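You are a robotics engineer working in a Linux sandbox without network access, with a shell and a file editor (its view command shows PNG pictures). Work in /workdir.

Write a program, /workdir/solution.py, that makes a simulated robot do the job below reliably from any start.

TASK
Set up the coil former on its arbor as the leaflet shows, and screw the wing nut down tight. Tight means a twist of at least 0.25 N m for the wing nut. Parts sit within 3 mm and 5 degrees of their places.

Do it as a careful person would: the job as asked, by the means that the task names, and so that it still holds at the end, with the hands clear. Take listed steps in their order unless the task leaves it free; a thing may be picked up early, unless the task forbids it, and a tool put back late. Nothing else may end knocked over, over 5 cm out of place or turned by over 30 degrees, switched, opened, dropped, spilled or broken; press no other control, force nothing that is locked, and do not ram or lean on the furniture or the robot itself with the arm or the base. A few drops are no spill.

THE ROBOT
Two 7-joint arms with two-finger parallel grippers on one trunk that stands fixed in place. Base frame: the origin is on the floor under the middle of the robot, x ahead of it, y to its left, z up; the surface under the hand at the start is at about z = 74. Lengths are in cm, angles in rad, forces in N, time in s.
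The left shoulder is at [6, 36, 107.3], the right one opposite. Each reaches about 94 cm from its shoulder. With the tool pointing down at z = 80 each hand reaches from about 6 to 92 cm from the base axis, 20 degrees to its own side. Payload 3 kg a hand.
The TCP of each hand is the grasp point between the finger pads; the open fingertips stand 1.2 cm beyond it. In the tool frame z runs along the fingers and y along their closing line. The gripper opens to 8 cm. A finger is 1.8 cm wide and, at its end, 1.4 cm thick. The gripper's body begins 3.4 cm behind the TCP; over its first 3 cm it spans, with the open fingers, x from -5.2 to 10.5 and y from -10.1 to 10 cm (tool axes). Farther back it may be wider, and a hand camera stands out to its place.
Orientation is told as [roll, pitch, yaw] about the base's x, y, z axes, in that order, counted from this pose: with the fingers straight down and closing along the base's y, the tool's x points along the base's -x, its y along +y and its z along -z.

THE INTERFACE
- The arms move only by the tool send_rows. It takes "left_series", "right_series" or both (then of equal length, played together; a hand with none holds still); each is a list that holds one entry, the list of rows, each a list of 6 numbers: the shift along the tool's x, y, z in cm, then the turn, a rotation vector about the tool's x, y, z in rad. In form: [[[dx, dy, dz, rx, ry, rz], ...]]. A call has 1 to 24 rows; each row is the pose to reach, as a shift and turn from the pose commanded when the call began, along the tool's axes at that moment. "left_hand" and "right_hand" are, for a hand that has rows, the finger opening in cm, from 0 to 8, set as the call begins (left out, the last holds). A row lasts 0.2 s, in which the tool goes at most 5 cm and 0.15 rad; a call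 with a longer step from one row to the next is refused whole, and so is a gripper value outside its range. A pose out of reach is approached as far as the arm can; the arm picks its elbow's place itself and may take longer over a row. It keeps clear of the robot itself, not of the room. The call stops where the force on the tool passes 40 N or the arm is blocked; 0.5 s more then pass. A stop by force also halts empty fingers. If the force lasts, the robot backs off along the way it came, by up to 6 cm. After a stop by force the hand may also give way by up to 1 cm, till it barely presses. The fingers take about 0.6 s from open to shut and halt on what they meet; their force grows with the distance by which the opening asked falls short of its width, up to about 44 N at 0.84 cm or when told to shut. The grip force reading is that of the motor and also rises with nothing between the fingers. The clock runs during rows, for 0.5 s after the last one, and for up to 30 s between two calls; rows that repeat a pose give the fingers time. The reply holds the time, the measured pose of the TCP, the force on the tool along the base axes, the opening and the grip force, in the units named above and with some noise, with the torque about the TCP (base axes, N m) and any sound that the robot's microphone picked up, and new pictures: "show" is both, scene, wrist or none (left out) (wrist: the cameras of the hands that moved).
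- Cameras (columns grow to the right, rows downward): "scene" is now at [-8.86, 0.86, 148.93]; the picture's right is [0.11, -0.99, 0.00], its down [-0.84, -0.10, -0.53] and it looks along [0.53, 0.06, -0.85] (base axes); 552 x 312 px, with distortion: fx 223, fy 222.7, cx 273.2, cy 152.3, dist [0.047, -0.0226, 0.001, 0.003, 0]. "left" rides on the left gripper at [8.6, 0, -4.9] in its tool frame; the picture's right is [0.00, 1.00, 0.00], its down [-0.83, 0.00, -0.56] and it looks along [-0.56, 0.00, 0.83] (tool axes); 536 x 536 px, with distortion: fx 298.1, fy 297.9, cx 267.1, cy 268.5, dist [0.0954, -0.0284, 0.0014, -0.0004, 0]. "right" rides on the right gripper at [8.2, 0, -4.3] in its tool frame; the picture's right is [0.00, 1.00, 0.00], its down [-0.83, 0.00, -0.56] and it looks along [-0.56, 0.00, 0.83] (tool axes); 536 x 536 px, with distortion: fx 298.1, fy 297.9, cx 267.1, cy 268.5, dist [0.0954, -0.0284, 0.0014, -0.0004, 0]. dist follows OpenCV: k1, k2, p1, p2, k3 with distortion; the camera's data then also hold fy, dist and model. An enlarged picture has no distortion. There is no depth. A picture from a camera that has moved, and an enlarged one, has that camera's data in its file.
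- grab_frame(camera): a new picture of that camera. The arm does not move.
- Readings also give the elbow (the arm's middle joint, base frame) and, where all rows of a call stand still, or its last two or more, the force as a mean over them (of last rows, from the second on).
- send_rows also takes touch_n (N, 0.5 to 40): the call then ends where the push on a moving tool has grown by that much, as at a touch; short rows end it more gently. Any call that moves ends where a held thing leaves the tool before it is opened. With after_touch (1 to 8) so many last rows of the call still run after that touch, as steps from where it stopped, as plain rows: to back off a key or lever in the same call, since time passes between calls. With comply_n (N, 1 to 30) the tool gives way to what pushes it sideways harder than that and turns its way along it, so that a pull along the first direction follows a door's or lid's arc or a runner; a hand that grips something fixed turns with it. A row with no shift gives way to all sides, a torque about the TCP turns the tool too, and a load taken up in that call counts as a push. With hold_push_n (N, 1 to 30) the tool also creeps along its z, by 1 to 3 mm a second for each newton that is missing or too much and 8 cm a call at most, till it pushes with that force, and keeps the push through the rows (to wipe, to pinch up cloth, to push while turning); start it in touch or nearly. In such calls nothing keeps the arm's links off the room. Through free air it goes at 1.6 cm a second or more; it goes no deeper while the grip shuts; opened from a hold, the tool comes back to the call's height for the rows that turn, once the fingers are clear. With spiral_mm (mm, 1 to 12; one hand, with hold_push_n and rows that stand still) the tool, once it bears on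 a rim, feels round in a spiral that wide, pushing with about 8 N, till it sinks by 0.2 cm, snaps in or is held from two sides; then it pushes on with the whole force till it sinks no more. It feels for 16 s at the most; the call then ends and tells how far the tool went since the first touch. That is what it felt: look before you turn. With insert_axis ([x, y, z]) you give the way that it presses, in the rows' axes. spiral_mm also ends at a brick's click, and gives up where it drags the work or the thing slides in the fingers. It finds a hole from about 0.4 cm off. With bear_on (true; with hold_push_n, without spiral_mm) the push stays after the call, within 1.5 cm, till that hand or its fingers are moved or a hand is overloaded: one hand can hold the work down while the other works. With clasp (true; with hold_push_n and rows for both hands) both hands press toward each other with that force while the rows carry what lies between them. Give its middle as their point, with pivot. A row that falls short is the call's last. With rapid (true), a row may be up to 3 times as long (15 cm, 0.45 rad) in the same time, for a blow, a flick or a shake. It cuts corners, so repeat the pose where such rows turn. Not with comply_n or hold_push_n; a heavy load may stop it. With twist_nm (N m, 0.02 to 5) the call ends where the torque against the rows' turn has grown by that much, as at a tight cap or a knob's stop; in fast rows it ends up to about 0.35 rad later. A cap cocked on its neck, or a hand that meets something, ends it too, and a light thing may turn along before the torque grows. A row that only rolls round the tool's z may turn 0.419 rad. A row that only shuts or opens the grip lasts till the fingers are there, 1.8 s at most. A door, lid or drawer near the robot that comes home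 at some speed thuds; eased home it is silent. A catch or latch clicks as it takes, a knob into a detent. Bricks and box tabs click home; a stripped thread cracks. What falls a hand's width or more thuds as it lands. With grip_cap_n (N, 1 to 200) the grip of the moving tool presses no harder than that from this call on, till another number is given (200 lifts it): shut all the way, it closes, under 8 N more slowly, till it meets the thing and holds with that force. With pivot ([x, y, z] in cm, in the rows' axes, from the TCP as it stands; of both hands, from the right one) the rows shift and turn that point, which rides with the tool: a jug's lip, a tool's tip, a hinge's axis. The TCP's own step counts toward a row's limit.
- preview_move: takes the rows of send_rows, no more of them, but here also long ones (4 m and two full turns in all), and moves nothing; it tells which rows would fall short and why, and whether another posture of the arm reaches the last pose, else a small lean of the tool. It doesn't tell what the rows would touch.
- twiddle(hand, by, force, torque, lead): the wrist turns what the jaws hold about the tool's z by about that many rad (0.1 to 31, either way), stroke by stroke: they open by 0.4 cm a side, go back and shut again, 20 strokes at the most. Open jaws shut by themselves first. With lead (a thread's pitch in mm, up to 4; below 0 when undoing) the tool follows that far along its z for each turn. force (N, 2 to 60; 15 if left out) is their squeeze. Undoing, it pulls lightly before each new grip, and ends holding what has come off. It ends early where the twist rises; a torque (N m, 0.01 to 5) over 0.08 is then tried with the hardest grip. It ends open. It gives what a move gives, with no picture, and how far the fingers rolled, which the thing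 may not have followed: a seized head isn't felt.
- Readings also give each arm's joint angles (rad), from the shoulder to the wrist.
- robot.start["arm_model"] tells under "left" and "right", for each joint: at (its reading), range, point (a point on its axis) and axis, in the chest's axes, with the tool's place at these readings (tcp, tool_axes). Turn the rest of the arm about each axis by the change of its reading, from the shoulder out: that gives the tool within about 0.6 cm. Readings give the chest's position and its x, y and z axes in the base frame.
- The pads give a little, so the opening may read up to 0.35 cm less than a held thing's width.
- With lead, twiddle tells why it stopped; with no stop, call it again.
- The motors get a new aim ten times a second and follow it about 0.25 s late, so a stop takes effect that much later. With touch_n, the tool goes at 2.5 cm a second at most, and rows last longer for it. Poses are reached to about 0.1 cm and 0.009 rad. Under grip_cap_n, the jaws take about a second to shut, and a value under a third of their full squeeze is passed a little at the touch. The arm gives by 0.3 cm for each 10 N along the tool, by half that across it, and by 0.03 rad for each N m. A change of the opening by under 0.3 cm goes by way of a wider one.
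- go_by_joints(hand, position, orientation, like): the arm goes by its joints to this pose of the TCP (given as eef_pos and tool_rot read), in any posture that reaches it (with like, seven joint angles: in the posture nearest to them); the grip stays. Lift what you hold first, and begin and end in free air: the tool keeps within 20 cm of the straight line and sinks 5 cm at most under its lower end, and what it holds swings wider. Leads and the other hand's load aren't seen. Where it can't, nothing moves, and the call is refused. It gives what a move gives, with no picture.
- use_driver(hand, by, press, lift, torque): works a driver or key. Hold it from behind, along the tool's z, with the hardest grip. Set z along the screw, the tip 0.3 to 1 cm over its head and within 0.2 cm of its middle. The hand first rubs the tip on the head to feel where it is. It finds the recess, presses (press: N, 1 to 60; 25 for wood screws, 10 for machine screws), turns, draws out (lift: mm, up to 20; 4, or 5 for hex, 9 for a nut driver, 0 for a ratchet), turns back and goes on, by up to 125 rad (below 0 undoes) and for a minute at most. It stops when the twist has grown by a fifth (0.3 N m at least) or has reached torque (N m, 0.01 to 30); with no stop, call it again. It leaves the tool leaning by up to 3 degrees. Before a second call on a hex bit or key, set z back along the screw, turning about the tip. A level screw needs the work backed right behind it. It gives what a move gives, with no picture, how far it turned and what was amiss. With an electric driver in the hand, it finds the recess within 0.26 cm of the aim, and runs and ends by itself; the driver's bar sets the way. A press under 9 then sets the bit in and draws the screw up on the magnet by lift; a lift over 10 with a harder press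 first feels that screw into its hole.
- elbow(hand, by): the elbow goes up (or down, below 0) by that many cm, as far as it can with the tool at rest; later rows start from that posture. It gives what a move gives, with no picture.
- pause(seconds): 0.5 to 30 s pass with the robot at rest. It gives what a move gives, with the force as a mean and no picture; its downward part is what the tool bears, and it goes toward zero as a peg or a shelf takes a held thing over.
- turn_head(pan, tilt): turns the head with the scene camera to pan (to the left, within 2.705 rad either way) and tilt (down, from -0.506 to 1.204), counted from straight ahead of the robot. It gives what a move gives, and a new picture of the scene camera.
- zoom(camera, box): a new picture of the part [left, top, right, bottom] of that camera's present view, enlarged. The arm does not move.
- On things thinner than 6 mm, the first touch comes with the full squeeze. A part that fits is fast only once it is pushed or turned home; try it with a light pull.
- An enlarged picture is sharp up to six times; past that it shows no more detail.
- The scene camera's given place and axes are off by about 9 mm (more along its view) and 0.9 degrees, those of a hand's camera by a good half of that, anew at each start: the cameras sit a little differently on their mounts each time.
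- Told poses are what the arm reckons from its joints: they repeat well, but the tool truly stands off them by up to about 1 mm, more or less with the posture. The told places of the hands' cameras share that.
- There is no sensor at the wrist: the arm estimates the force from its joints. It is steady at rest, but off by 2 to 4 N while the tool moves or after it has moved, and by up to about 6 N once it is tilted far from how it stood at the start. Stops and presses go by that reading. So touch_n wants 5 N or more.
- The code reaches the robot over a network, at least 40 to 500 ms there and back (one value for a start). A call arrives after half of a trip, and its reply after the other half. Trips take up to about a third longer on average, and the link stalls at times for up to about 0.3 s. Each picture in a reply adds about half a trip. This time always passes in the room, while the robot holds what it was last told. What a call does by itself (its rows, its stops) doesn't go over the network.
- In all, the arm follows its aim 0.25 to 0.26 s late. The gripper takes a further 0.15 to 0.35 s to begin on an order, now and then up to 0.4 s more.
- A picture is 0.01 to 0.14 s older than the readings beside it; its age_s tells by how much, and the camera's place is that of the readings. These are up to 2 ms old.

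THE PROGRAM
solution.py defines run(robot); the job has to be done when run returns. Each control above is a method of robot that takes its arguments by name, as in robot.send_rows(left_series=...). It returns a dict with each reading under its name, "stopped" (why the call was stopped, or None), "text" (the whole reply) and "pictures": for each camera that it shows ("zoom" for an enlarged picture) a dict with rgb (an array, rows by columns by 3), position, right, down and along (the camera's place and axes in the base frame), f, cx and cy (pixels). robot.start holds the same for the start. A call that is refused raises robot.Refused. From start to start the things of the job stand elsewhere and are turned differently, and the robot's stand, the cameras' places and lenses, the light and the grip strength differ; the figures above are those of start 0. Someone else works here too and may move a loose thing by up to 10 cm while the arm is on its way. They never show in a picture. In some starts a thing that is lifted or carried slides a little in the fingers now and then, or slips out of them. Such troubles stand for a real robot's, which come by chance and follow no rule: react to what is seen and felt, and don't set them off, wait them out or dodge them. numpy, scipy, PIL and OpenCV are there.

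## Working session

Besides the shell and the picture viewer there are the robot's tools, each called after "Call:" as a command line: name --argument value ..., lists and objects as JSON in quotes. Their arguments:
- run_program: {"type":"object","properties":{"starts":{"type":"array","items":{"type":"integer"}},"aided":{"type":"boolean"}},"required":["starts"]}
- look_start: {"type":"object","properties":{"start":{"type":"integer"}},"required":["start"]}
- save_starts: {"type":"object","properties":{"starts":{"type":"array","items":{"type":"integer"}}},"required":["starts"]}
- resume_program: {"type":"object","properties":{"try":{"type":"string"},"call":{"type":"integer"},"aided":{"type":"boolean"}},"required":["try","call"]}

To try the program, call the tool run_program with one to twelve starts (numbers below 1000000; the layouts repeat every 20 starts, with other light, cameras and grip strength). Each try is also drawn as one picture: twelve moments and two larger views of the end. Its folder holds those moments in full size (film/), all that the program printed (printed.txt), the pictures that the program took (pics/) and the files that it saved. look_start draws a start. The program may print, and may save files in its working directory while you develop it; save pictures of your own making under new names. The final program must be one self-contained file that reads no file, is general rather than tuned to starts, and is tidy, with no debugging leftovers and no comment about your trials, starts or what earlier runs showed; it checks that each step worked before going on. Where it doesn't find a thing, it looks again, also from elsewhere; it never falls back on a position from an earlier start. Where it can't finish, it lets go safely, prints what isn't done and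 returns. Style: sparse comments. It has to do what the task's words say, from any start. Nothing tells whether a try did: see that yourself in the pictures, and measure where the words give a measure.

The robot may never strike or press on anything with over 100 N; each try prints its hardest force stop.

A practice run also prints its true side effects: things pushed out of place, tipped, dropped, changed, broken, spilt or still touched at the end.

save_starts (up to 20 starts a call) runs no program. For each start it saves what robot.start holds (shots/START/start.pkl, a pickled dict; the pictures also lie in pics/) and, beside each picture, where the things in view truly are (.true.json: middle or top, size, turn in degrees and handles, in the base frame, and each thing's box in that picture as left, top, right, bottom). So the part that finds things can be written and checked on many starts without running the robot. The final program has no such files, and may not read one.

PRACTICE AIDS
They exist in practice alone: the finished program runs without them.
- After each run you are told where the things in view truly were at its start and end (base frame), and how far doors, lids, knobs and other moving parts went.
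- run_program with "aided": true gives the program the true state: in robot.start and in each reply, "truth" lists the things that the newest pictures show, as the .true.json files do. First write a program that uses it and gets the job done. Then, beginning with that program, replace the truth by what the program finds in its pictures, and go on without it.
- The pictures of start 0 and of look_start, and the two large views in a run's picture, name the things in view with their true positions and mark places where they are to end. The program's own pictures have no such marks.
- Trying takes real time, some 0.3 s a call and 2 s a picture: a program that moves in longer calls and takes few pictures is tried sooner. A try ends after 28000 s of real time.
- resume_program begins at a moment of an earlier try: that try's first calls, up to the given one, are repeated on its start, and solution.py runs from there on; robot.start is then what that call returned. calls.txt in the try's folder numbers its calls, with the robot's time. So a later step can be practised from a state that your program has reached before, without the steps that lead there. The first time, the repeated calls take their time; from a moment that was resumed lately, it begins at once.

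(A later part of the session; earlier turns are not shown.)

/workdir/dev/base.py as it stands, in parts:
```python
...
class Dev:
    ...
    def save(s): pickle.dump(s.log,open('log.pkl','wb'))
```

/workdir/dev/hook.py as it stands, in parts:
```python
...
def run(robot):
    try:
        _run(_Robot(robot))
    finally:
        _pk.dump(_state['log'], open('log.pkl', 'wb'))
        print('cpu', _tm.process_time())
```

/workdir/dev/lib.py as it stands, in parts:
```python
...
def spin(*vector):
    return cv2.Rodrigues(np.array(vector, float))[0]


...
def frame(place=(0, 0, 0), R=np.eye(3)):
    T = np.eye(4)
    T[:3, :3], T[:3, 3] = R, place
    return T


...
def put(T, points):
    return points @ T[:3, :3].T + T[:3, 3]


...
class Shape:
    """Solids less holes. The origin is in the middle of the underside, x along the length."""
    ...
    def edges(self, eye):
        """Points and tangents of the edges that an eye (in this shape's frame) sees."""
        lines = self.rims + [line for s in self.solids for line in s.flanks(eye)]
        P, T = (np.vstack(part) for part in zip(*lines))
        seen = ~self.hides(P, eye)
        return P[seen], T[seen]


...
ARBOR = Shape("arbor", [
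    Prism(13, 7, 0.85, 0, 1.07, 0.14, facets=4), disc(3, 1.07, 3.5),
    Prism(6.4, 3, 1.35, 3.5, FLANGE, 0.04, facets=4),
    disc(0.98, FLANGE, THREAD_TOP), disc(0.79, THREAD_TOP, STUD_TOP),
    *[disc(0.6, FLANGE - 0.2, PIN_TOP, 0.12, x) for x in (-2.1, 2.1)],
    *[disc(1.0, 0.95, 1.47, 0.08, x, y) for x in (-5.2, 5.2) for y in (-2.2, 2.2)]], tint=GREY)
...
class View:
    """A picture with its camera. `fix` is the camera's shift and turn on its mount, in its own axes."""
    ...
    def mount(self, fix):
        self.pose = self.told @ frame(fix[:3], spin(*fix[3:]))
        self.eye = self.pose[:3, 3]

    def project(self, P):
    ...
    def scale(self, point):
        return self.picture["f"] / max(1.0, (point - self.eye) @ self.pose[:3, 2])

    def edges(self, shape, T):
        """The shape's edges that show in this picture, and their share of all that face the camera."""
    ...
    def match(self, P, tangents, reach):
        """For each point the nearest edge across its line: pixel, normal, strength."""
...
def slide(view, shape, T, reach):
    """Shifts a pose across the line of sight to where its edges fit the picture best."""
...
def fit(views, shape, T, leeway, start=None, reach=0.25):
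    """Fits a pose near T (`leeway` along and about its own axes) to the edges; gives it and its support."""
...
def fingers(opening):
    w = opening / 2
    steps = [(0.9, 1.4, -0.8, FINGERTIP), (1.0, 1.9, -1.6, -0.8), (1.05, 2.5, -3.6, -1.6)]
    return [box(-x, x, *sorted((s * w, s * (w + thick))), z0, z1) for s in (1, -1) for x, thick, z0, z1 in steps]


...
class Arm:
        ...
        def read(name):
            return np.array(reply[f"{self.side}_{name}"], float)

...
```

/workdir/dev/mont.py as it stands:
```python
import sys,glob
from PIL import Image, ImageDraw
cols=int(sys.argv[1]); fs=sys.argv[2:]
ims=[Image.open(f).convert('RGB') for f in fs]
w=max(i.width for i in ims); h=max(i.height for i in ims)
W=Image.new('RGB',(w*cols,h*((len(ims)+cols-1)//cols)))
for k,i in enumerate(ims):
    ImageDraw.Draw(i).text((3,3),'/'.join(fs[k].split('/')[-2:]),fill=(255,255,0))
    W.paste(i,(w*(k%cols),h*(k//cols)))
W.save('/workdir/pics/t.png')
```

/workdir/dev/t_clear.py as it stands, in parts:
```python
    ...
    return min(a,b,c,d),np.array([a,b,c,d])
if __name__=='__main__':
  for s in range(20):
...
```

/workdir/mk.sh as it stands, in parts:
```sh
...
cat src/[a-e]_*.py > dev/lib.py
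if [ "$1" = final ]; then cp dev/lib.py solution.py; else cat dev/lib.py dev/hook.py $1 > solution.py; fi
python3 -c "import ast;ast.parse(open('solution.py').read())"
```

Call:
run_program --starts '[4,7,13,11]' --aided true

```text
start 4: the program ran to its end; ended at 81 s after 59 calls; force stops 0; side effects: none; picture: runs/013_start4/film.png
truly, at the start (base frame, cm): former cheek middle [28.1, 26.5, 75.9], turned -108.0 degrees; large former block middle [38.0, -6.2, 74.8], turned -156.0 degrees; former cheek middle [36.5, 24.0, 75.9], turned -106.0 degrees; small former block middle [29.9, 3.5, 74.8], turned -16.0 degrees; former cheek middle [45.0, 21.6, 75.9], turned -104.0 degrees; clamp collar middle [32.4, 10.7, 74.5], turned -151.0 degrees; wing nut middle [26.6, -19.7, 75.2], turned 64.0 degrees; clutch spindle middle [46.0, 57.3, 79.6], turned -90.0 degrees; gear cover middle [46.0, 59.0, 79.8], turned -90.0 degrees; scrap tray middle [48.5, 43.0, 75.2], turned -90.0 degrees; stripped gear middle [46.0, 59.7, 78.6], turned -90.0 degrees; gearbox leaflet middle [68.4, 59.0, 87.3], turned -90.0 degrees; coil former leaflet middle [68.7, 1.5, 87.3], turned -91.0 degrees; cheek rest middle [36.5, 24.0, 74.8], turned -106.0 degrees; new gear middle [47.0, 73.5, 77.0], turned -90.0 degrees; gear block middle [47.0, 73.5, 74.9], turned -90.0 degrees
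truly, at the end (base frame, cm): former cheek middle [28.1, 26.5, 75.9], turned -108.0 degrees; large former block middle [38.0, -6.2, 74.8], turned -156.0 degrees; former cheek middle [36.5, 24.0, 75.9], turned -106.0 degrees; small former block middle [29.9, 3.5, 74.8], turned -16.0 degrees; former cheek middle [45.0, 21.6, 75.9], turned -104.0 degrees; clamp collar middle [32.4, 10.7, 74.5], turned -151.0 degrees; wing nut middle [26.6, -19.7, 75.2], turned 64.0 degrees; coil former leaflet middle [68.7, 1.5, 87.3], turned -91.0 degrees; cheek rest middle [36.5, 24.0, 74.8], turned -106.0 degrees; scrap tray middle [48.5, 43.0, 75.2], turned -90.0 degrees
 0.8, -0.3] Mz 0.01 w8.0 g0.0  
  #18 t25.7 r n9  -> [ 6.02 -5.24 28.66] [0.003, 0.103, 0.871] F[0.1, 1.2, 0.3] Mz 0.03 w8.0 g0.0  
  #20 t27.8 r n7  -> [ 0.05  0.01 21.96] [0.0, 0.004, 1.583] F[0.4, 1.0, -0.3] Mz -0.1 w8.0 g0.1  
  #22 t31.4 r n15  -> [-0.14 -0.05 13.07] [0.005, -0.001, -0.004] F[0.5, 0.7, -0.3] Mz -0.07 w8.0 g0.0  
  #24 t35.1 r n15  -> [ 0.07 -0.01 12.97] [0.0, 0.401, 1.58] F[1.4, 0.3, 0.0] Mz -0.18 w8.0 g0.1  
  #26 t36.7 r n5  -> [ 0.03  0.02 13.  ] [0.002, 0.005, 1.574] F[-0.1, 1.1, -0.3] Mz 0.01 w8.0 g0.0  
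  #28 t37.8 r n2  -> [-0.11  0.01 12.98] [0.002, -0.004, 1.574] F[-0.5, 1.3, -0.3] Mz 0.02 w8.0 g0.2  
  #29 t38.7 r n2  -> [ 0.09  0.04 11.  ] [-0.002, -0.002, 1.576] F[-0.9, 1.6, 0.4] Mz 0.02 w8.0 g0.1  
  #31 t40.4 r n5  -> [ 0.05  0.05 20.06] [-0.002, -0.002, 1.578] F[-0.6, 1.3, -0.7] Mz -0.05 w8.0 g0.1  
  #32 t43.9 r n15  -> [-0.02 -6.88 33.35] [0.0, -0.451, 0.003] F[1.1, 1.7, 0.5] Mz -0.14 w8.0 g0.0  
  #34 t45.2 r n3  -> [-0.04 -6.9  36.97] [0.0, -0.451, 0.005] F[0.2, 1.5, 0.4] Mz -0.1 w8.0 g0.0  
  #35 t48.8 r n15  -> [ 54.24 -11.26  38.13] [0.002, -0.005, 0.0] F[0.0, 1.2, -0.6] Mz -0.06 w8.0 g0.0  
  #36 t53.8 l n22  -> [-5.02 -3.24 21.35] [-0.005, 0.394, -2.601] F[-1.8, 0.4, -0.2] Mz 0.11 w8.0 g0.0  
  #37 t55.2 l n4  -> [ 0.3  -2.14 19.07] [0.003, 0.452, -2.956] F[0.9, -0.2, -0.2] Mz 0.05 w8.0 g0.1  
  #39 t58.0 l n11  -> [-4.02  1.6  18.67] [-0.002, -0.002, -1.955] F[-0.3, -0.1, -0.5] Mz -0.04 w8.0 g0.2  
  #41 t60.8 l n11  -> [ 2.44  1.69 19.  ] [0.003, 0.499, -0.955] F[-0.6, -1.0, -0.4] Mz 0.06 w8.0 g0.1  
  #43 t63.7 l n11  -> [ 0.19 -4.25 18.67] [-0.002, 0.001, 0.047] F[0.1, 1.2, 0.2] Mz 0.06 w8.0 g0.0  
  #45 t65.3 l n5  -> [-0.01  0.39 31.87] [0.002, 0.448, 0.007] F[-2.3, -0.9, 0.3] Mz -0.02 w8.0 g0.0  
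  #47 t67.8 l n9  -> [-6.19 -5.27 28.65] [0.0, 0.1, -0.864] F[0.3, -0.8, 0.0] Mz 0.08 w8.0 g0.0  
  #49 t69.8 l n7  -> [ 0.05 -0.09 22.02] [0.0, 0.004, -1.567] F[-0.4, 0.5, 0.2] Mz 0.05 w8.0 g0.0  
  #51 t73.5 l n15  -> [ 0.05  0.04 13.04] [-0.002, 0.002, 0.002] F[-0.4, -0.9, 0.6] Mz -0.03 w8.0 g0.0  
  #53 t77.1 l n15  -> [ 0.02  0.07 12.94] [-0.002, 0.401, -1.569] F[-0.6, -0.5, -1.3] Mz 0.22 w8.0 g0.0  
  #55 t78.8 l n5  -> [-0.06 -0.03 13.08] [0.007, -0.004, -1.562] F[-0.2, -2.0, -0.4] Mz 0.0 w8.0 g0.1  
  #57 t79.8 l n2  -> [-0.05 -0.   12.99] [-0.004, -0.001, -1.562] F[0.1, -0.6, -0.1] Mz 0.04 w8.0 g0.1  
  #58 t80.8 l n2  -> [ 0.05 -0.01 10.92] [-0.003, 0.007, -1.571] F[-1.3, -0.6, 1.2] Mz 0.1 w8.0 g0.0

start 7: the program ran to its end; ended at 93 s after 58 calls; force stops 0; side effects: none; picture: runs/013_start7/film.png
truly, at the start (base frame, cm): former cheek middle [32.8, 16.8, 75.9], turned -92.0 degrees; large former block middle [46.2, -23.9, 74.8], turned 178.0 degrees; former cheek middle [41.6, 16.8, 75.9], turned -90.0 degrees; small former block middle [46.8, -15.7, 74.8], turned -29.0 degrees; former cheek middle [50.4, 16.8, 75.9], turned -88.0 degrees; clamp collar middle [57.8, -13.5, 74.5], turned 40.0 degrees; wing nut middle [37.2, -15.8, 75.2], turned -125.0 degrees; scrap tray middle [53.5, 38.0, 75.2], turned -90.0 degrees; clutch spindle middle [51.0, 52.3, 79.6], turned -90.0 degrees; cheek rest middle [41.6, 16.8, 74.8], turned -90.0 degrees; gear cover middle [51.0, 54.0, 79.8], turned -90.0 degrees; stripped gear middle [51.0, 54.7, 78.6], turned -90.0 degrees; coil former leaflet middle [72.4, 0.5, 87.3], turned -89.0 degrees; gearbox leaflet middle [73.4, 54.0, 87.3], turned -90.0 degrees
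truly, at the end (base frame, cm): former cheek middle [32.8, 16.8, 75.9], turned -92.0 degrees; large former block middle [46.2, -23.9, 74.8], turned 178.0 degrees; former cheek middle [41.6, 16.8, 75.9], turned -90.0 degrees; small former block middle [46.8, -15.7, 74.8], turned -29.0 degrees; former cheek middle [50.4, 16.8, 75.9], turned -88.0 degrees; clamp collar middle [57.8, -13.5, 74.5], turned 40.0 degrees; wing nut middle [37.2, -15.8, 75.2], turned -125.0 degrees; coil former leaflet middle [72.4, 0.5, 87.3], turned -89.0 degrees; cheek rest middle [41.6, 16.8, 74.8], turned -90.0 degrees; scrap tray middle [53.5, 38.0, 75.2], turned -90.0 degrees
[1.9, -1.7, 0.0] Mz -0.09 w8.01 g0.1  
  #17 t28.7 r n9  -> [ 6.08 -5.31 28.65] [0.002, 0.101, 0.875] F[0.5, 1.1, 0.9] Mz 0.0 w8.01 g0.1  
  #19 t31.3 r n7  -> [ 0.07  0.05 21.91] [-0.002, 0.002, 1.566] F[0.7, -0.5, 0.8] Mz 0.1 w8.01 g0.0  
  #21 t35.4 r n15  -> [-0.02 -0.1  13.03] [-0.002, 0.003, 0.0] F[0.1, 0.6, 1.3] Mz 0.07 w8.01 g0.1  
  #23 t39.5 r n15  -> [-0.05  0.01 12.99] [0.005, 0.398, 1.571] F[2.1, 0.1, 0.5] Mz -0.05 w8.01 g0.0  
  #25 t41.6 r n5  -> [ 0.09  0.05 13.03] [-0.002, 0.0, 1.574] F[1.9, -0.9, 0.7] Mz 0.1 w8.01 g0.0  
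  #27 t43.1 r n2  -> [-0.02 -0.05 13.03] [0.0, 0.0, 1.574] F[1.7, -0.8, 0.9] Mz 0.11 w8.01 g0.0  
  #28 t44.3 r n2  -> [-0.04  0.04 10.99] [0.0, 0.0, 1.567] F[1.5, -0.5, 0.5] Mz 0.06 w8.01 g0.1  
  #30 t46.4 r n5  -> [-0.   -0.01 19.96] [0.0, 0.0, 1.565] F[0.0, -0.8, 1.4] Mz 0.1 w8.01 g0.0  
  #31 t50.1 r n15  -> [-0.12 -6.93 33.24] [-0.002, -0.452, 0.0] F[1.1, 0.9, 2.5] Mz -0.04 w8.01 g0.0  
  #33 t51.9 r n3  -> [-0.15 -6.88 37.06] [-0.002, -0.452, 0.002] F[1.1, 0.6, 2.3] Mz -0.06 w8.01 g0.1  
  #34 t55.4 r n14  -> [ 48.88 -16.44  37.85] [0.005, 0.003, 0.0] F[0.7, -1.1, 2.3] Mz -0.03 w8.01 g0.0  
  #35 t60.6 l n22  -> [-7.48 -4.36 22.06] [-0.003, 0.379, -2.517] F[0.6, -0.8, -0.6] Mz -0.01 w8.01 g0.1  
  #36 t62.3 l n5  -> [ 0.45 -2.18 19.12] [0.0, 0.449, -2.967] F[0.6, 0.0, -0.3] Mz 0.05 w8.01 g0.0  
  #38 t65.6 l n11  -> [-3.93  1.88 18.63] [0.0, 0.002, -1.976] F[0.2, 0.2, -0.6] Mz 0.09 w8.01 g0.1  
  #40 t68.9 l n11  -> [ 2.39  1.72 19.  ] [0.004, 0.495, -0.968] F[0.1, -1.1, -0.5] Mz -0.18 w8.01 g0.0  
  #42 t72.3 l n11  -> [ 0.02 -4.38 18.68] [-0.005, 0.002, 0.024] F[1.1, 0.2, 0.9] Mz 0.04 w8.01 g0.1  
  #44 t74.4 l n5  -> [-0.17  0.32 31.95] [0.007, 0.452, 0.005] F[1.4, -0.2, 0.9] Mz -0.02 w8.01 g0.1  
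  #46 t77.3 l n9  -> [-6.27 -5.15 28.69] [0.0, 0.101, -0.871] F[0.7, -1.0, 0.0] Mz 0.06 w8.01 g0.1  
  #48 t79.8 l n7  -> [ 0.01 -0.   22.  ] [0.0, -0.005, -1.571] F[0.2, -0.1, 0.3] Mz 0.03 w8.01 g0.1  
  #50 t83.9 l n15  -> [ 0.02  0.05 12.97] [0.005, -0.002, -0.002] F[1.3, -0.1, 0.9] Mz 0.07 w8.01 g0.1  
  #52 t88.0 l n15  -> [-0.05 -0.02 13.1 ] [0.002, 0.398, -1.569] F[0.1, -1.0, -0.2] Mz -0.01 w8.01 g0.1  
  #54 t90.2 l n5  -> [ 0.08  0.04 12.98] [-0.005, 0.004, -1.573] F[-0.5, -0.7, 0.5] Mz -0.05 w8.01 g0.1  
  #56 t91.7 l n2  -> [-0.03 -0.07 12.98] [0.002, -0.005, -1.572] F[0.9, -1.0, -0.1] Mz -0.07 w8.01 g0.0  
  #57 t92.8 l n2  -> [-0.   -0.01 10.99] [0.002, 0.004, -1.572] F[1.3, -0.3, 0.1] Mz 0.1 w8.01 g0.1

start 13: the program ran to its end; ended at 85 s after 51 calls; force stops 0; side effects: none; picture: runs/013_start13/film.png
truly, at the start (base frame, cm): former cheek middle [54.3, 21.6, 75.9], turned -110.0 degrees; large former block middle [75.9, -19.8, 74.8], turned -116.0 degrees; former cheek middle [62.6, 18.9, 75.9], turned -108.0 degrees; small former block middle [57.4, -5.5, 74.8], turned -134.0 degrees; former cheek middle [71.0, 16.1, 75.9], turned -106.0 degrees; clamp collar middle [60.3, -13.8, 74.5], turned 106.0 degrees; wing nut middle [64.3, -25.1, 75.2], turned -22.0 degrees; clutch spindle middle [71.0, 52.3, 79.6], turned -90.0 degrees; gear cover middle [71.0, 54.0, 79.8], turned -90.0 degrees; stripped gear middle [71.0, 54.7, 78.6], turned -90.0 degrees; scrap tray middle [73.5, 38.0, 75.2], turned -90.0 degrees; cheek rest middle [62.6, 18.9, 74.8], turned -108.0 degrees
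truly, at the end (base frame, cm): former cheek middle [54.3, 21.6, 75.9], turned -110.0 degrees; large former block middle [75.9, -19.8, 74.8], turned -116.0 degrees; former cheek middle [62.6, 18.9, 75.9], turned -108.0 degrees; small former block middle [57.4, -5.5, 74.8], turned -134.0 degrees; former cheek middle [71.0, 16.1, 75.9], turned -106.0 degrees; clamp collar middle [60.3, -13.8, 74.5], turned 106.0 degrees; wing nut middle [64.3, -25.1, 75.2], turned -22.0 degrees; coil former leaflet middle [92.5, 1.0, 87.3], turned -89.0 degrees; cheek rest middle [62.6, 18.9, 74.8], turned -108.0 degrees; scrap tray middle [73.5, 38.0, 75.2], turned -90.0 degrees
 0.1 w7.99 g0.0  
  #10 t17.4 r n11  -> [ 4.23  0.83 18.48] [0.002, 0.0, 1.772] F[1.0, -0.3, -0.4] Mz 0.09 w7.99 g0.0  
  #12 t22.1 r n18  -> [-1.04 -4.15 18.6 ] [0.003, 0.0, -0.223] F[0.4, -0.2, 0.6] Mz 0.18 w7.99 g0.1  
  #14 t25.3 r n11  -> [ 6.15 -5.23 28.64] [0.002, 0.101, 0.866] F[0.7, -2.0, -0.8] Mz -0.02 w7.99 g0.0  
  #16 t27.7 r n7  -> [-0.06 -0.05 21.95] [0.002, 0.002, 1.569] F[0.8, -0.9, 0.4] Mz 0.15 w7.99 g0.0  
  #18 t31.8 r n15  -> [ 0.09 -0.01 13.01] [0.003, 0.0, 0.0] F[1.6, -1.2, -0.9] Mz 0.13 w7.99 g0.0  
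  #20 t35.8 r n15  -> [-0.07  0.05 13.02] [0.004, 0.403, 1.573] F[1.5, -1.7, 2.6] Mz 0.07 w7.99 g0.0  
  #22 t37.9 r n5  -> [ 0.03 -0.04 13.  ] [-0.007, 0.004, 1.571] F[1.6, -0.7, -0.1] Mz 0.04 w7.99 g0.1  
  #24 t39.3 r n2  -> [ 0.01  0.05 12.99] [0.001, -0.007, 1.571] F[1.8, -0.1, -0.7] Mz 0.08 w7.99 g0.1  
  #25 t40.4 r n2  -> [ 0.05 -0.06 10.98] [0.002, 0.004, 1.571] F[0.6, -0.2, 0.0] Mz 0.17 w7.99 g0.1  
  #27 t42.5 r n5  -> [-0.04 -0.07 19.98] [0.002, 0.002, 1.571] F[0.9, -0.6, 0.2] Mz 0.09 w7.99 g0.0  
  #28 t46.2 r n15  -> [-0.09 -6.85 33.3 ] [0.002, -0.449, -0.009] F[1.5, -1.5, 0.7] Mz -0.11 w7.99 g0.0  
  #30 t47.8 r n3  -> [-0.08 -6.9  36.94] [0.0, -0.449, -0.007] F[2.6, -1.1, 0.2] Mz 0.27 w7.99 g0.1  
  #31 t51.9 r n16  -> [ 48.62 -35.83  38.01] [-0.003, -0.002, 0.0] F[0.6, -1.9, 0.5] Mz 0.15 w7.99 g0.0  
  #32 t57.0 l n22  -> [-3.66 -4.78 20.67] [-0.005, 0.41, -2.576] F[-0.5, 1.1, 1.7] Mz -0.18 w7.99 g0.1  
  #33 t58.3 l n3  -> [ 0.67 -1.99 19.19] [0.0, 0.459, -2.801] F[-0.8, 2.0, 1.0] Mz -0.24 w7.99 g0.0  
  #35 t61.6 l n11  -> [-4.24  1.11 18.52] [-0.002, -0.005, -1.815] F[-2.0, 0.6, -0.3] Mz -0.11 w7.99 g0.1  
  #37 t66.3 l n18  -> [ 0.83 -4.28 18.68] [0.004, 0.0, 0.193] F[-0.3, 1.5, 0.9] Mz -0.13 w7.99 g0.1  
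  #39 t69.3 l n10  -> [-6.39 -5.32 28.56] [-0.001, 0.096, -0.871] F[-3.7, 1.4, 1.4] Mz -0.06 w7.99 g0.1  
  #41 t71.8 l n7  -> [-0.02 -0.01 22.04] [-0.003, 0.0, -1.573] F[-1.0, -0.1, 0.2] Mz -0.1 w7.99 g0.0  
  #43 t75.9 l n15  -> [ 0.03  0.02 12.96] [0.0, 0.0, -0.004] F[0.8, 1.7, 1.9] Mz -0.26 w7.99 g0.1  
  #45 t79.9 l n15  -> [ 0.   -0.01 13.  ] [-0.004, 0.4, -1.569] F[-1.3, 1.6, -0.4] Mz -0.3 w7.99 g0.1  
  #47 t82.0 l n5  -> [-0.04  0.05 13.1 ] [0.003, 0.002, -1.574] F[-0.3, 1.8, -0.8] Mz -0.15 w7.99 g0.0  
  #49 t83.4 l n2  -> [ 0.08 -0.07 12.96] [0.003, 0.002, -1.574] F[0.5, 1.0, 0.1] Mz -0.14 w7.99 g0.0  
  #50 t84.5 l n2  -> [-0.09  0.06 10.96] [0.0, -0.005, -1.574] F[-1.2, -0.3, 0.3] Mz -0.09 w7.99 g0.1

start 11: the program ran to its end; ended at 84 s after 58 calls; force stops 0; side effects: none; picture: runs/013_start11/film.png
truly, at the start (base frame, cm): former cheek middle [38.0, 14.1, 75.9], turned -89.0 degrees; large former block middle [44.1, -23.9, 74.8], turned 169.0 degrees; former cheek middle [46.8, 14.5, 75.9], turned -87.0 degrees; small former block middle [58.1, -22.1, 74.8], turned -145.0 degrees; former cheek middle [55.6, 14.9, 75.9], turned -85.0 degrees; clamp collar middle [46.1, 1.0, 74.5], turned 11.0 degrees; wing nut middle [48.3, -11.5, 75.2], turned 23.0 degrees; coil former leaflet middle [78.9, 0.6, 87.3], turned -91.0 degrees; cheek rest middle [46.8, 14.5, 74.8], turned -87.0 degrees; scrap tray middle [58.5, 38.0, 75.2], turned -90.0 degrees; clutch spindle middle [56.0, 52.3, 79.6], turned -90.0 degrees
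truly, at the end (base frame, cm): former cheek middle [38.0, 14.1, 75.9], turned -89.0 degrees; large former block middle [44.1, -23.9, 74.8], turned 169.0 degrees; former cheek middle [46.8, 14.5, 75.9], turned -87.0 degrees; small former block middle [58.1, -22.1, 74.8], turned -145.0 degrees; former cheek middle [55.6, 14.9, 75.9], turned -85.0 degrees; clamp collar middle [46.1, 1.0, 74.5], turned 11.0 degrees; wing nut middle [48.3, -11.5, 75.2], turned 23.0 degrees; cheek rest middle [46.8, 14.5, 74.8], turned -87.0 degrees; coil former leaflet middle [78.9, 0.6, 87.3], turned -91.0 degrees; scrap tray middle [58.5, 38.0, 75.2], turned -90.0 degrees
Mz 0.03 w8.01 g0.0  
  #17 t26.8 r n9  -> [ 6.32 -5.38 28.63] [0.005, 0.099, 0.882] F[0.1, -0.8, 0.2] Mz -0.01 w8.01 g0.1  
  #19 t28.9 r n7  -> [ 0.02  0.07 21.99] [0.003, 0.007, 1.567] F[-0.6, 1.0, -1.8] Mz -0.05 w8.01 g0.0  
  #21 t32.7 r n15  -> [-0.02 -0.02 12.93] [0.004, -0.005, 0.007] F[0.1, 0.6, -0.8] Mz 0.08 w8.01 g0.0  
  #23 t36.5 r n15  -> [ 0.02 -0.01 13.05] [0.002, 0.405, 1.574] F[-0.7, 0.1, -0.5] Mz -0.03 w8.01 g0.2  
  #25 t38.2 r n5  -> [-0.01 -0.   13.  ] [-0.002, 0.0, 1.576] F[0.9, 0.0, -1.5] Mz -0.12 w8.01 g0.1  
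  #27 t39.4 r n2  -> [-0.02 -0.   13.02] [-0.002, 0.0, 1.576] F[1.2, 1.3, -0.9] Mz -0.15 w8.01 g0.1  
  #28 t40.4 r n2  -> [ 0.01  0.01 11.02] [0.007, -0.004, 1.569] F[0.9, -0.1, -1.4] Mz 0.12 w8.01 g0.1  
  #30 t42.0 r n4  -> [ 0.01 -0.06 19.99] [0.007, -0.004, 1.569] F[-0.9, 0.0, -1.3] Mz -0.15 w8.01 g0.0  
  #31 t45.6 r n15  -> [-0.08 -7.1  33.19] [0.003, -0.455, 0.005] F[0.6, -1.4, 1.5] Mz 0.1 w8.01 g0.1  
  #33 t47.0 r n3  -> [-0.08 -7.12 37.01] [0.003, -0.456, 0.007] F[3.1, -0.9, -1.6] Mz -0.07 w8.01 g0.1  
  #34 t50.5 r n14  -> [ 48.26 -21.65  38.11] [0.0, 0.0, -0.007] F[0.0, 2.3, -0.6] Mz -0.05 w8.01 g0.1  
  #35 t55.6 l n22  -> [-5.79 -4.48 21.33] [-0.004, 0.4, -2.58] F[-1.4, 0.7, 0.5] Mz -0.04 w8.01 g0.0  
  #36 t57.0 l n4  -> [ 0.4  -2.15 19.08] [0.006, 0.448, -2.925] F[-1.8, -0.7, 0.2] Mz 0.1 w8.01 g0.1  
  #38 t60.0 l n11  -> [-4.11  1.48 18.76] [0.004, 0.0, -1.921] F[-0.5, 0.1, 0.0] Mz 0.07 w8.01 g0.0  
  #40 t63.0 l n11  -> [ 2.35  1.68 18.93] [0.002, 0.503, -0.928] F[-0.2, 1.3, 1.5] Mz -0.06 w8.01 g0.0  
  #42 t65.9 l n11  -> [ 0.34 -4.37 18.66] [0.0, 0.003, 0.07] F[-0.5, 0.5, -0.4] Mz 0.04 w8.01 g0.0  
  #44 t67.7 l n5  -> [ 0.04  0.28 31.95] [-0.003, 0.447, 0.004] F[0.4, 0.7, -0.1] Mz 0.1 w8.01 g0.1  
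  #46 t70.3 l n9  -> [-6.22 -5.31 28.72] [0.0, 0.101, -0.871] F[-0.4, 1.0, 0.6] Mz 0.09 w8.01 g0.0  
  #48 t72.5 l n7  -> [ 0.03  0.04 21.95] [-0.004, 0.0, -1.569] F[-0.4, 0.2, 0.5] Mz 0.14 w8.01 g0.0  
  #50 t76.2 l n15  -> [-0.06  0.03 13.  ] [0.003, 0.002, 0.003] F[0.1, 0.3, -0.1] Mz 0.07 w8.01 g0.1  
  #52 t80.0 l n15  -> [ 0.04 -0.05 13.03] [0.005, 0.395, -1.56] F[-0.7, 1.1, 0.3] Mz 0.01 w8.01 g0.1  
  #54 t81.8 l n5  -> [-0.04  0.04 13.01] [-0.005, 0.004, -1.572] F[-0.3, 0.9, 0.6] Mz 0.07 w8.01 g0.0  
  #56 t82.9 l n2  -> [ 0.01  0.02 13.01] [0.004, 0.003, -1.564] F[-0.1, 0.5, -0.1] Mz 0.2 w8.01 g0.1  
  #57 t84.0 l n2  -> [-0.   -0.   10.96] [-0.003, -0.007, -1.572] F[-1.0, 0.5, -0.4] Mz 0.24 w8.01 g0.0
```

```bash
cd /workdir; python3 - <<'EOF'
s=open('dev/hook.py').read()
s=s.replace("_N = {","""_out = open('trace.txt', 'w', buffering=1)
_print = print


def print(*a, **k):
    import sys
    _print(*a, file=_out, **k)
    if sys._getframe(1).f_code.co_name in ('run', 'build', 'say'):
        _print(*a, **k)


_N = {""",1).replace("print('cpu', _tm.process_time())","_print('cpu', _tm.process_time(), file=_out)")
open('dev/hook.py','w').write(s)
EOF
cat > dev/t_cal2.py <<'EOF'
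import sys,glob,pickle,time; sys.path.insert(0,'dev')
from lib import *
from scipy.optimize import least_squares
np.set_printoptions(precision=3,suppress=True,linewidth=200)
def prep(es):
    out=[]
    for e in es:
        v=View(e['picture'],blinds=[(Shape('f',fingers(8)),e['tool'])])
        T,s=fit([v],ARBOR,e['arbor'],np.array([2,2,2,.03,.03,.3]),slide(v,ARBOR,e['arbor'],2.2)[0],reach=0.4)
        T,s=fit([v],ARBOR,e['arbor'],np.array([2,2,2,.03,.03,.3]),T)
        if s<0.55: print('  low',e['k'],round(s,2)); continue
        P,t,_=v.edges(ARBOR,T); m=v.match(put(T,P),t@T[:3,:3].T,max(1.5,0.03*v.scale(T[:3,3])))
        out.append((e,v,P,m))
    return out
def solve(D,free):
    A0=D[0][0]['arbor']
    sig=np.array([.7,.7,.9,.012,.012,.012,3,3,.3,.3, .02,.01,.01,.01,.01,.01])
    mask=np.r_[np.ones(10),free].astype(bool)
    def res(y,split=False):
        x=np.zeros(16); x[mask]=y
        A=frame(A0[:3,3]+x[6:9],spin(x[13],x[14],x[9])@A0[:3,:3]); R=[]
        for e,v,P,m in D:
            v.mount(x[:6]); p=v.picture; c=np.array([p['cx'],p['cy']])
            u=(v.project(put(A,P))-c)*(1+x[10]+np.array([0,x[15]]))+c+p['f']*x[11:13]
            R.append(((u-m[0])*m[1]).sum(1)*np.sqrt(m[2]))
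        return R if split else np.r_[np.concatenate(R),y/sig[mask]*0.5]
    y=least_squares(res,np.zeros(mask.sum()),x_scale=sig[mask],loss='soft_l1',f_scale=1).x
    r=least_squares(res,y,x_scale=sig[mask],loss='cauchy',f_scale=0.7)
    x=np.zeros(16); x[mask]=r.x
    print('  ',free,'cost %.0f'%r.cost,'fix',x[:6],'A',A0[:3,3]+x[6:9],'f,c,tilt,asp',x[10:],'mad',np.array([np.median(abs(q)) for q in res(r.x,True)]).round(2))
if __name__=='__main__':
  for f in sorted(glob.glob('runs/013_*/cal.pkl')):
    L=pickle.load(open(f,'rb'))
    for side in('right','left'):
        print(f,side); D=prep([e for e in L if e['side']==side])
        for free in ([0,0,0,0,0,0],[1,0,0,0,0,0],[1,1,1,0,0,0],[1,1,1,1,1,1]): solve(D,free)
EOF
time python3 dev/t_cal2.py; python3 dev/mont.py 2 runs/013_*/leaf.png
```

```text
runs/013_start11/cal.pkl right
  low 7 0.41
  low 8 0.53
  low 9 0.35
  low 10 0.29
   [0, 0, 0, 0, 0, 0] cost 1282 fix [ 0.258 -0.088 -1.22  -0.     0.008  0.001] A [56.099 -1.    74.011] f,c,tilt,asp [0. 0. 0. 0. 0. 0.] mad [0.57 0.42 0.41 0.49 0.34 0.41 0.44]
   [1, 0, 0, 0, 0, 0] cost 1282 fix [ 0.259 -0.088 -1.195 -0.     0.008  0.001] A [56.098 -1.    74.011] f,c,tilt,asp [-0.001  0.     0.     0.     0.     0.   ] mad [0.57 0.43 0.41 0.49 0.34 0.41 0.44]
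   [1, 1, 1, 0, 0, 0] cost 1270 fix [ 0.26  -0.089 -1.213 -0.003  0.014  0.001] A [56.099 -0.999 74.014] f,c,tilt,asp [-0.001  0.006  0.003  0.     0.     0.   ] mad [0.53 0.42 0.38 0.48 0.32 0.41 0.43]
   [1, 1, 1, 1, 1, 1] cost 1263 fix [ 0.265 -0.086 -1.225 -0.002  0.013  0.   ] A [56.099 -1.003 74.017] f,c,tilt,asp [-0.001  0.005  0.002 -0.001 -0.     0.   ] mad [0.54 0.42 0.36 0.47 0.32 0.4  0.44]
runs/013_start11/cal.pkl left
   [0, 0, 0, 0, 0, 0] cost 1661 fix [-0.28   0.078 -0.52  -0.008  0.003  0.004] A [56.037 -0.934 73.938] f,c,tilt,asp [0. 0. 0. 0. 0. 0.] mad [0.34 0.43 0.84 0.54 0.34 0.29 0.27 0.42 0.42 0.32 0.4 ]
   [1, 0, 0, 0, 0, 0] cost 1654 fix [-0.281  0.078 -0.548 -0.008  0.003  0.004] A [56.037 -0.934 73.937] f,c,tilt,asp [0.001 0.    0.    0.    0.    0.   ] mad [0.33 0.42 0.84 0.53 0.34 0.28 0.26 0.42 0.41 0.33 0.4 ]
   [1, 1, 1, 0, 0, 0] cost 1652 fix [-0.28   0.078 -0.548 -0.008  0.001  0.004] A [56.037 -0.934 73.937] f,c,tilt,asp [ 0.001 -0.002  0.     0.     0.     0.   ] mad [0.32 0.42 0.84 0.52 0.33 0.28 0.27 0.42 0.41 0.32 0.4 ]
   [1, 1, 1, 1, 1, 1] cost 1647 fix [-0.281  0.077 -0.544 -0.008  0.001  0.005] A [56.038 -0.932 73.935] f,c,tilt,asp [ 0.002 -0.001  0.     0.    -0.    -0.001] mad [0.31 0.42 0.83 0.51 0.33 0.28 0.26 0.42 0.4  0.3  0.41]
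runs/013_start13/cal.pkl right
   [0, 0, 0, 0, 0, 0] cost 1331 fix [ 0.398 -0.009  0.244 -0.    -0.     0.003] A [70.967 -1.092 73.95 ] f,c,tilt,asp [0. 0. 0. 0. 0. 0.] mad [0.51 0.44 0.48 0.43 0.71 0.46 0.35 0.43 0.34]
   [1, 0, 0, 0, 0, 0] cost 1330 fix [ 0.397 -0.01   0.228 -0.    -0.     0.003] A [70.967 -1.093 73.949] f,c,tilt,asp [0.001 0.    0.    0.    0.    0.   ] mad [0.53 0.45 0.49 0.44 0.67 0.46 0.36 0.43 0.32]
   [1, 1, 1, 0, 0, 0] cost 1305 fix [ 0.401 -0.009  0.219 -0.005 -0.002  0.003] A [70.964 -1.09  73.962] f,c,tilt,asp [ 0.    -0.001  0.005  0.     0.     0.   ] mad [0.47 0.46 0.48 0.41 0.64 0.43 0.36 0.45 0.31]
   [1, 1, 1, 1, 1, 1] cost 1287 fix [ 0.405 -0.007  0.214 -0.005 -0.002  0.002] A [70.968 -1.089 73.966] f,c,tilt,asp [ 0.    -0.002  0.004  0.    -0.001  0.001] mad [0.44 0.46 0.45 0.4  0.62 0.41 0.38 0.47 0.34]
runs/013_start13/cal.pkl left
   [0, 0, 0, 0, 0, 0] cost 1483 fix [ 0.332  0.151 -0.013 -0.001 -0.013 -0.004] A [70.996 -1.022 73.888] f,c,tilt,asp [0. 0. 0. 0. 0. 0.] mad [0.5  0.39 0.42 0.41 0.79 0.46 0.4  0.94 0.47]
   [1, 0, 0, 0, 0, 0] cost 1465 fix [ 0.331  0.149  0.045 -0.001 -0.013 -0.004] A [70.996 -1.023 73.891] f,c,tilt,asp [-0.003  0.     0.     0.     0.     0.   ] mad [0.46 0.39 0.41 0.37 0.83 0.44 0.39 0.94 0.48]
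   [1, 1, 1, 0, 0, 0] cost 1420 fix [ 0.325  0.15   0.012 -0.005 -0.006 -0.005] A [70.992 -1.024 73.903] f,c,tilt,asp [-0.003  0.008  0.004  0.     0.     0.   ] mad [0.43 0.39 0.43 0.35 0.7  0.49 0.38 0.94 0.47]
   [1, 1, 1, 1, 1, 1] cost 1396 fix [ 0.33   0.151  0.002 -0.004 -0.006 -0.006] A [70.988 -1.021 73.898] f,c,tilt,asp [-0.003  0.007  0.003  0.001  0.001  0.001] mad [0.51 0.35 0.49 0.35 0.63 0.47 0.35 0.93 0.39]
runs/013_start4/cal.pkl right
  low 1 0.43
  low 9 0.33
   [0, 0, 0, 0, 0, 0] cost 1681 fix [-0.159 -0.127  0.775  0.002 -0.004  0.005] A [45.876  3.983 74.043] f,c,tilt,asp [0. 0. 0. 0. 0. 0.] mad [0.4  0.24 0.91 0.5  0.32 0.35 0.45 0.49 0.59]
   [1, 0, 0, 0, 0, 0] cost 1667 fix [-0.158 -0.123  0.72   0.002 -0.004  0.005] A [45.876  3.984 74.041] f,c,tilt,asp [0.003 0.    0.    0.    0.    0.   ] mad [0.4  0.24 0.9  0.52 0.35 0.37 0.45 0.5  0.6 ]
   [1, 1, 1, 0, 0, 0] cost 1657 fix [-0.16  -0.124  0.727  0.003 -0.001  0.005] A [45.877  3.983 74.037] f,c,tilt,asp [ 0.003  0.004 -0.002  0.     0.     0.   ] mad [0.38 0.24 0.87 0.51 0.35 0.37 0.47 0.48 0.61]
   [1, 1, 1, 1, 1, 1] cost 1612 fix [-0.164 -0.132  0.735  0.001  0.001  0.006] A [45.877  3.99  74.038] f,c,tilt,asp [ 0.002  0.005  0.     0.002  0.    -0.   ] mad [0.29 0.27 0.93 0.47 0.35 0.38 0.45 0.47 0.53]
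runs/013_start4/cal.pkl left
   [0, 0, 0, 0, 0, 0] cost 1602 fix [ 0.14  -0.157  0.417  0.001  0.004  0.001] A [45.937  3.927 73.893] f,c,tilt,asp [0. 0. 0. 0. 0. 0.] mad [0.48 0.36 1.2  0.46 0.25 0.37 0.29 0.43 0.39 0.4  0.48]
   [1, 0, 0, 0, 0, 0] cost 1602 fix [ 0.139 -0.156  0.426  0.001  0.004  0.001] A [45.937  3.927 73.893] f,c,tilt,asp [-0.  0.  0.  0.  0.  0.] mad [0.48 0.36 1.2  0.46 0.24 0.38 0.28 0.43 0.38 0.41 0.5 ]
   [1, 1, 1, 0, 0, 0] cost 1596 fix [ 0.139 -0.157  0.427  0.003  0.005  0.001] A [45.937  3.929 73.89 ] f,c,tilt,asp [-0.     0.001 -0.002  0.     0.     0.   ] mad [0.47 0.36 1.21 0.47 0.25 0.39 0.31 0.43 0.37 0.4  0.5 ]
   [1, 1, 1, 1, 1, 1] cost 1552 fix [ 0.139 -0.151  0.406  0.004  0.007  0.001] A [45.934  3.935 73.894] f,c,tilt,asp [ 0.     0.003 -0.003  0.001  0.001  0.001] mad [0.41 0.39 1.22 0.41 0.27 0.38 0.29 0.42 0.31 0.39 0.54]
runs/013_start7/cal.pkl right
   [0, 0, 0, 0, 0, 0] cost 2297 fix [-0.026 -0.267  0.193  0.003  0.002  0.003] A [51.044 -1.166 73.963] f,c,tilt,asp [0. 0. 0. 0. 0. 0.] mad [0.51 0.51 0.44 0.64 0.59 0.86 0.44 0.61 0.56 0.62 0.5 ]
   [1, 0, 0, 0, 0, 0] cost 2296 fix [-0.025 -0.267  0.204  0.003  0.002  0.003] A [51.044 -1.166 73.963] f,c,tilt,asp [-0.001  0.     0.     0.     0.     0.   ] mad [0.52 0.51 0.44 0.63 0.58 0.88 0.44 0.61 0.55 0.61 0.5 ]
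   [1, 1, 1, 0, 0, 0] cost 2282 fix [-0.022 -0.266  0.201  0.001 -0.003  0.003] A [51.041 -1.165 73.968] f,c,tilt,asp [-0.001 -0.005  0.002  0.     0.     0.   ] mad [0.54 0.51 0.46 0.61 0.6  0.91 0.46 0.58 0.53 0.62 0.49]
   [1, 1, 1, 1, 1, 1] cost 2270 fix [-0.015 -0.265  0.19   0.001 -0.005  0.003] A [51.043 -1.168 73.968] f,c,tilt,asp [-0.001 -0.007  0.002 -0.001 -0.001  0.001] mad [0.52 0.51 0.47 0.63 0.58 0.97 0.45 0.6  0.54 0.6  0.5 ]
runs/013_start7/cal.pkl left
  low 10 0.51
   [0, 0, 0, 0, 0, 0] cost 1792 fix [0.256 0.62  0.368 0.004 0.009 0.01 ] A [51.036 -1.064 73.936] f,c,tilt,asp [0. 0. 0. 0. 0. 0.] mad [0.65 0.32 1.04 0.42 0.31 0.3  0.35 0.54 0.39 0.45]
   [1, 0, 0, 0, 0, 0] cost 1792 fix [0.256 0.62  0.37  0.004 0.009 0.01 ] A [51.036 -1.064 73.936] f,c,tilt,asp [-0.  0.  0.  0.  0.  0.] mad [0.65 0.32 1.03 0.42 0.31 0.3  0.35 0.54 0.39 0.45]
   [1, 1, 1, 0, 0, 0] cost 1784 fix [0.257 0.619 0.384 0.006 0.006 0.011] A [51.037 -1.064 73.933] f,c,tilt,asp [-0.    -0.003 -0.002  0.     0.     0.   ] mad [0.62 0.32 1.03 0.43 0.32 0.29 0.33 0.52 0.39 0.46]
   [1, 1, 1, 1, 1, 1] cost 1769 fix [0.255 0.619 0.385 0.006 0.006 0.011] A [51.041 -1.065 73.936] f,c,tilt,asp [-0.    -0.003 -0.002 -0.    -0.001  0.   ] mad [0.56 0.32 1.01 0.42 0.32 0.3  0.32 0.53 0.43 0.48]
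real	0m39.048s
user	0m51.642s
sys	0m0.417s
```

View /workdir/pics/t.png

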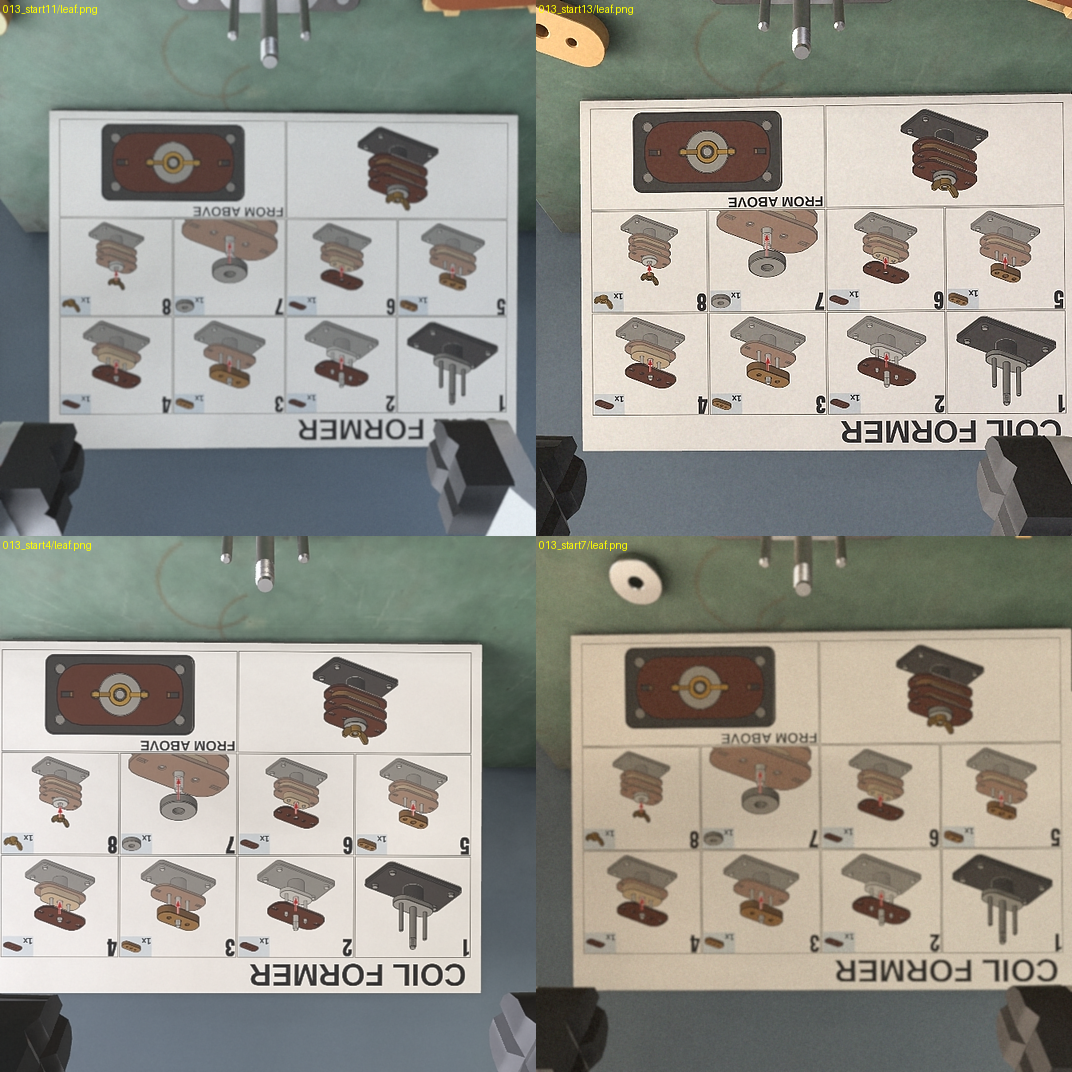

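```bash
cd /workdir; python3 dev/mont.py 2 runs/011_start4/f017_*.png runs/011_start4/f023_*.png runs/011_start4/f035_*.png runs/011_start4/f053_*.png; python3 -c "
from PIL import Image
i=Image.open('/workdir/pics/t.png'); i.resize((1500,1500),Image.LANCZOS).save('/workdir/pics/t.png')"
```

```text
(no output)
```

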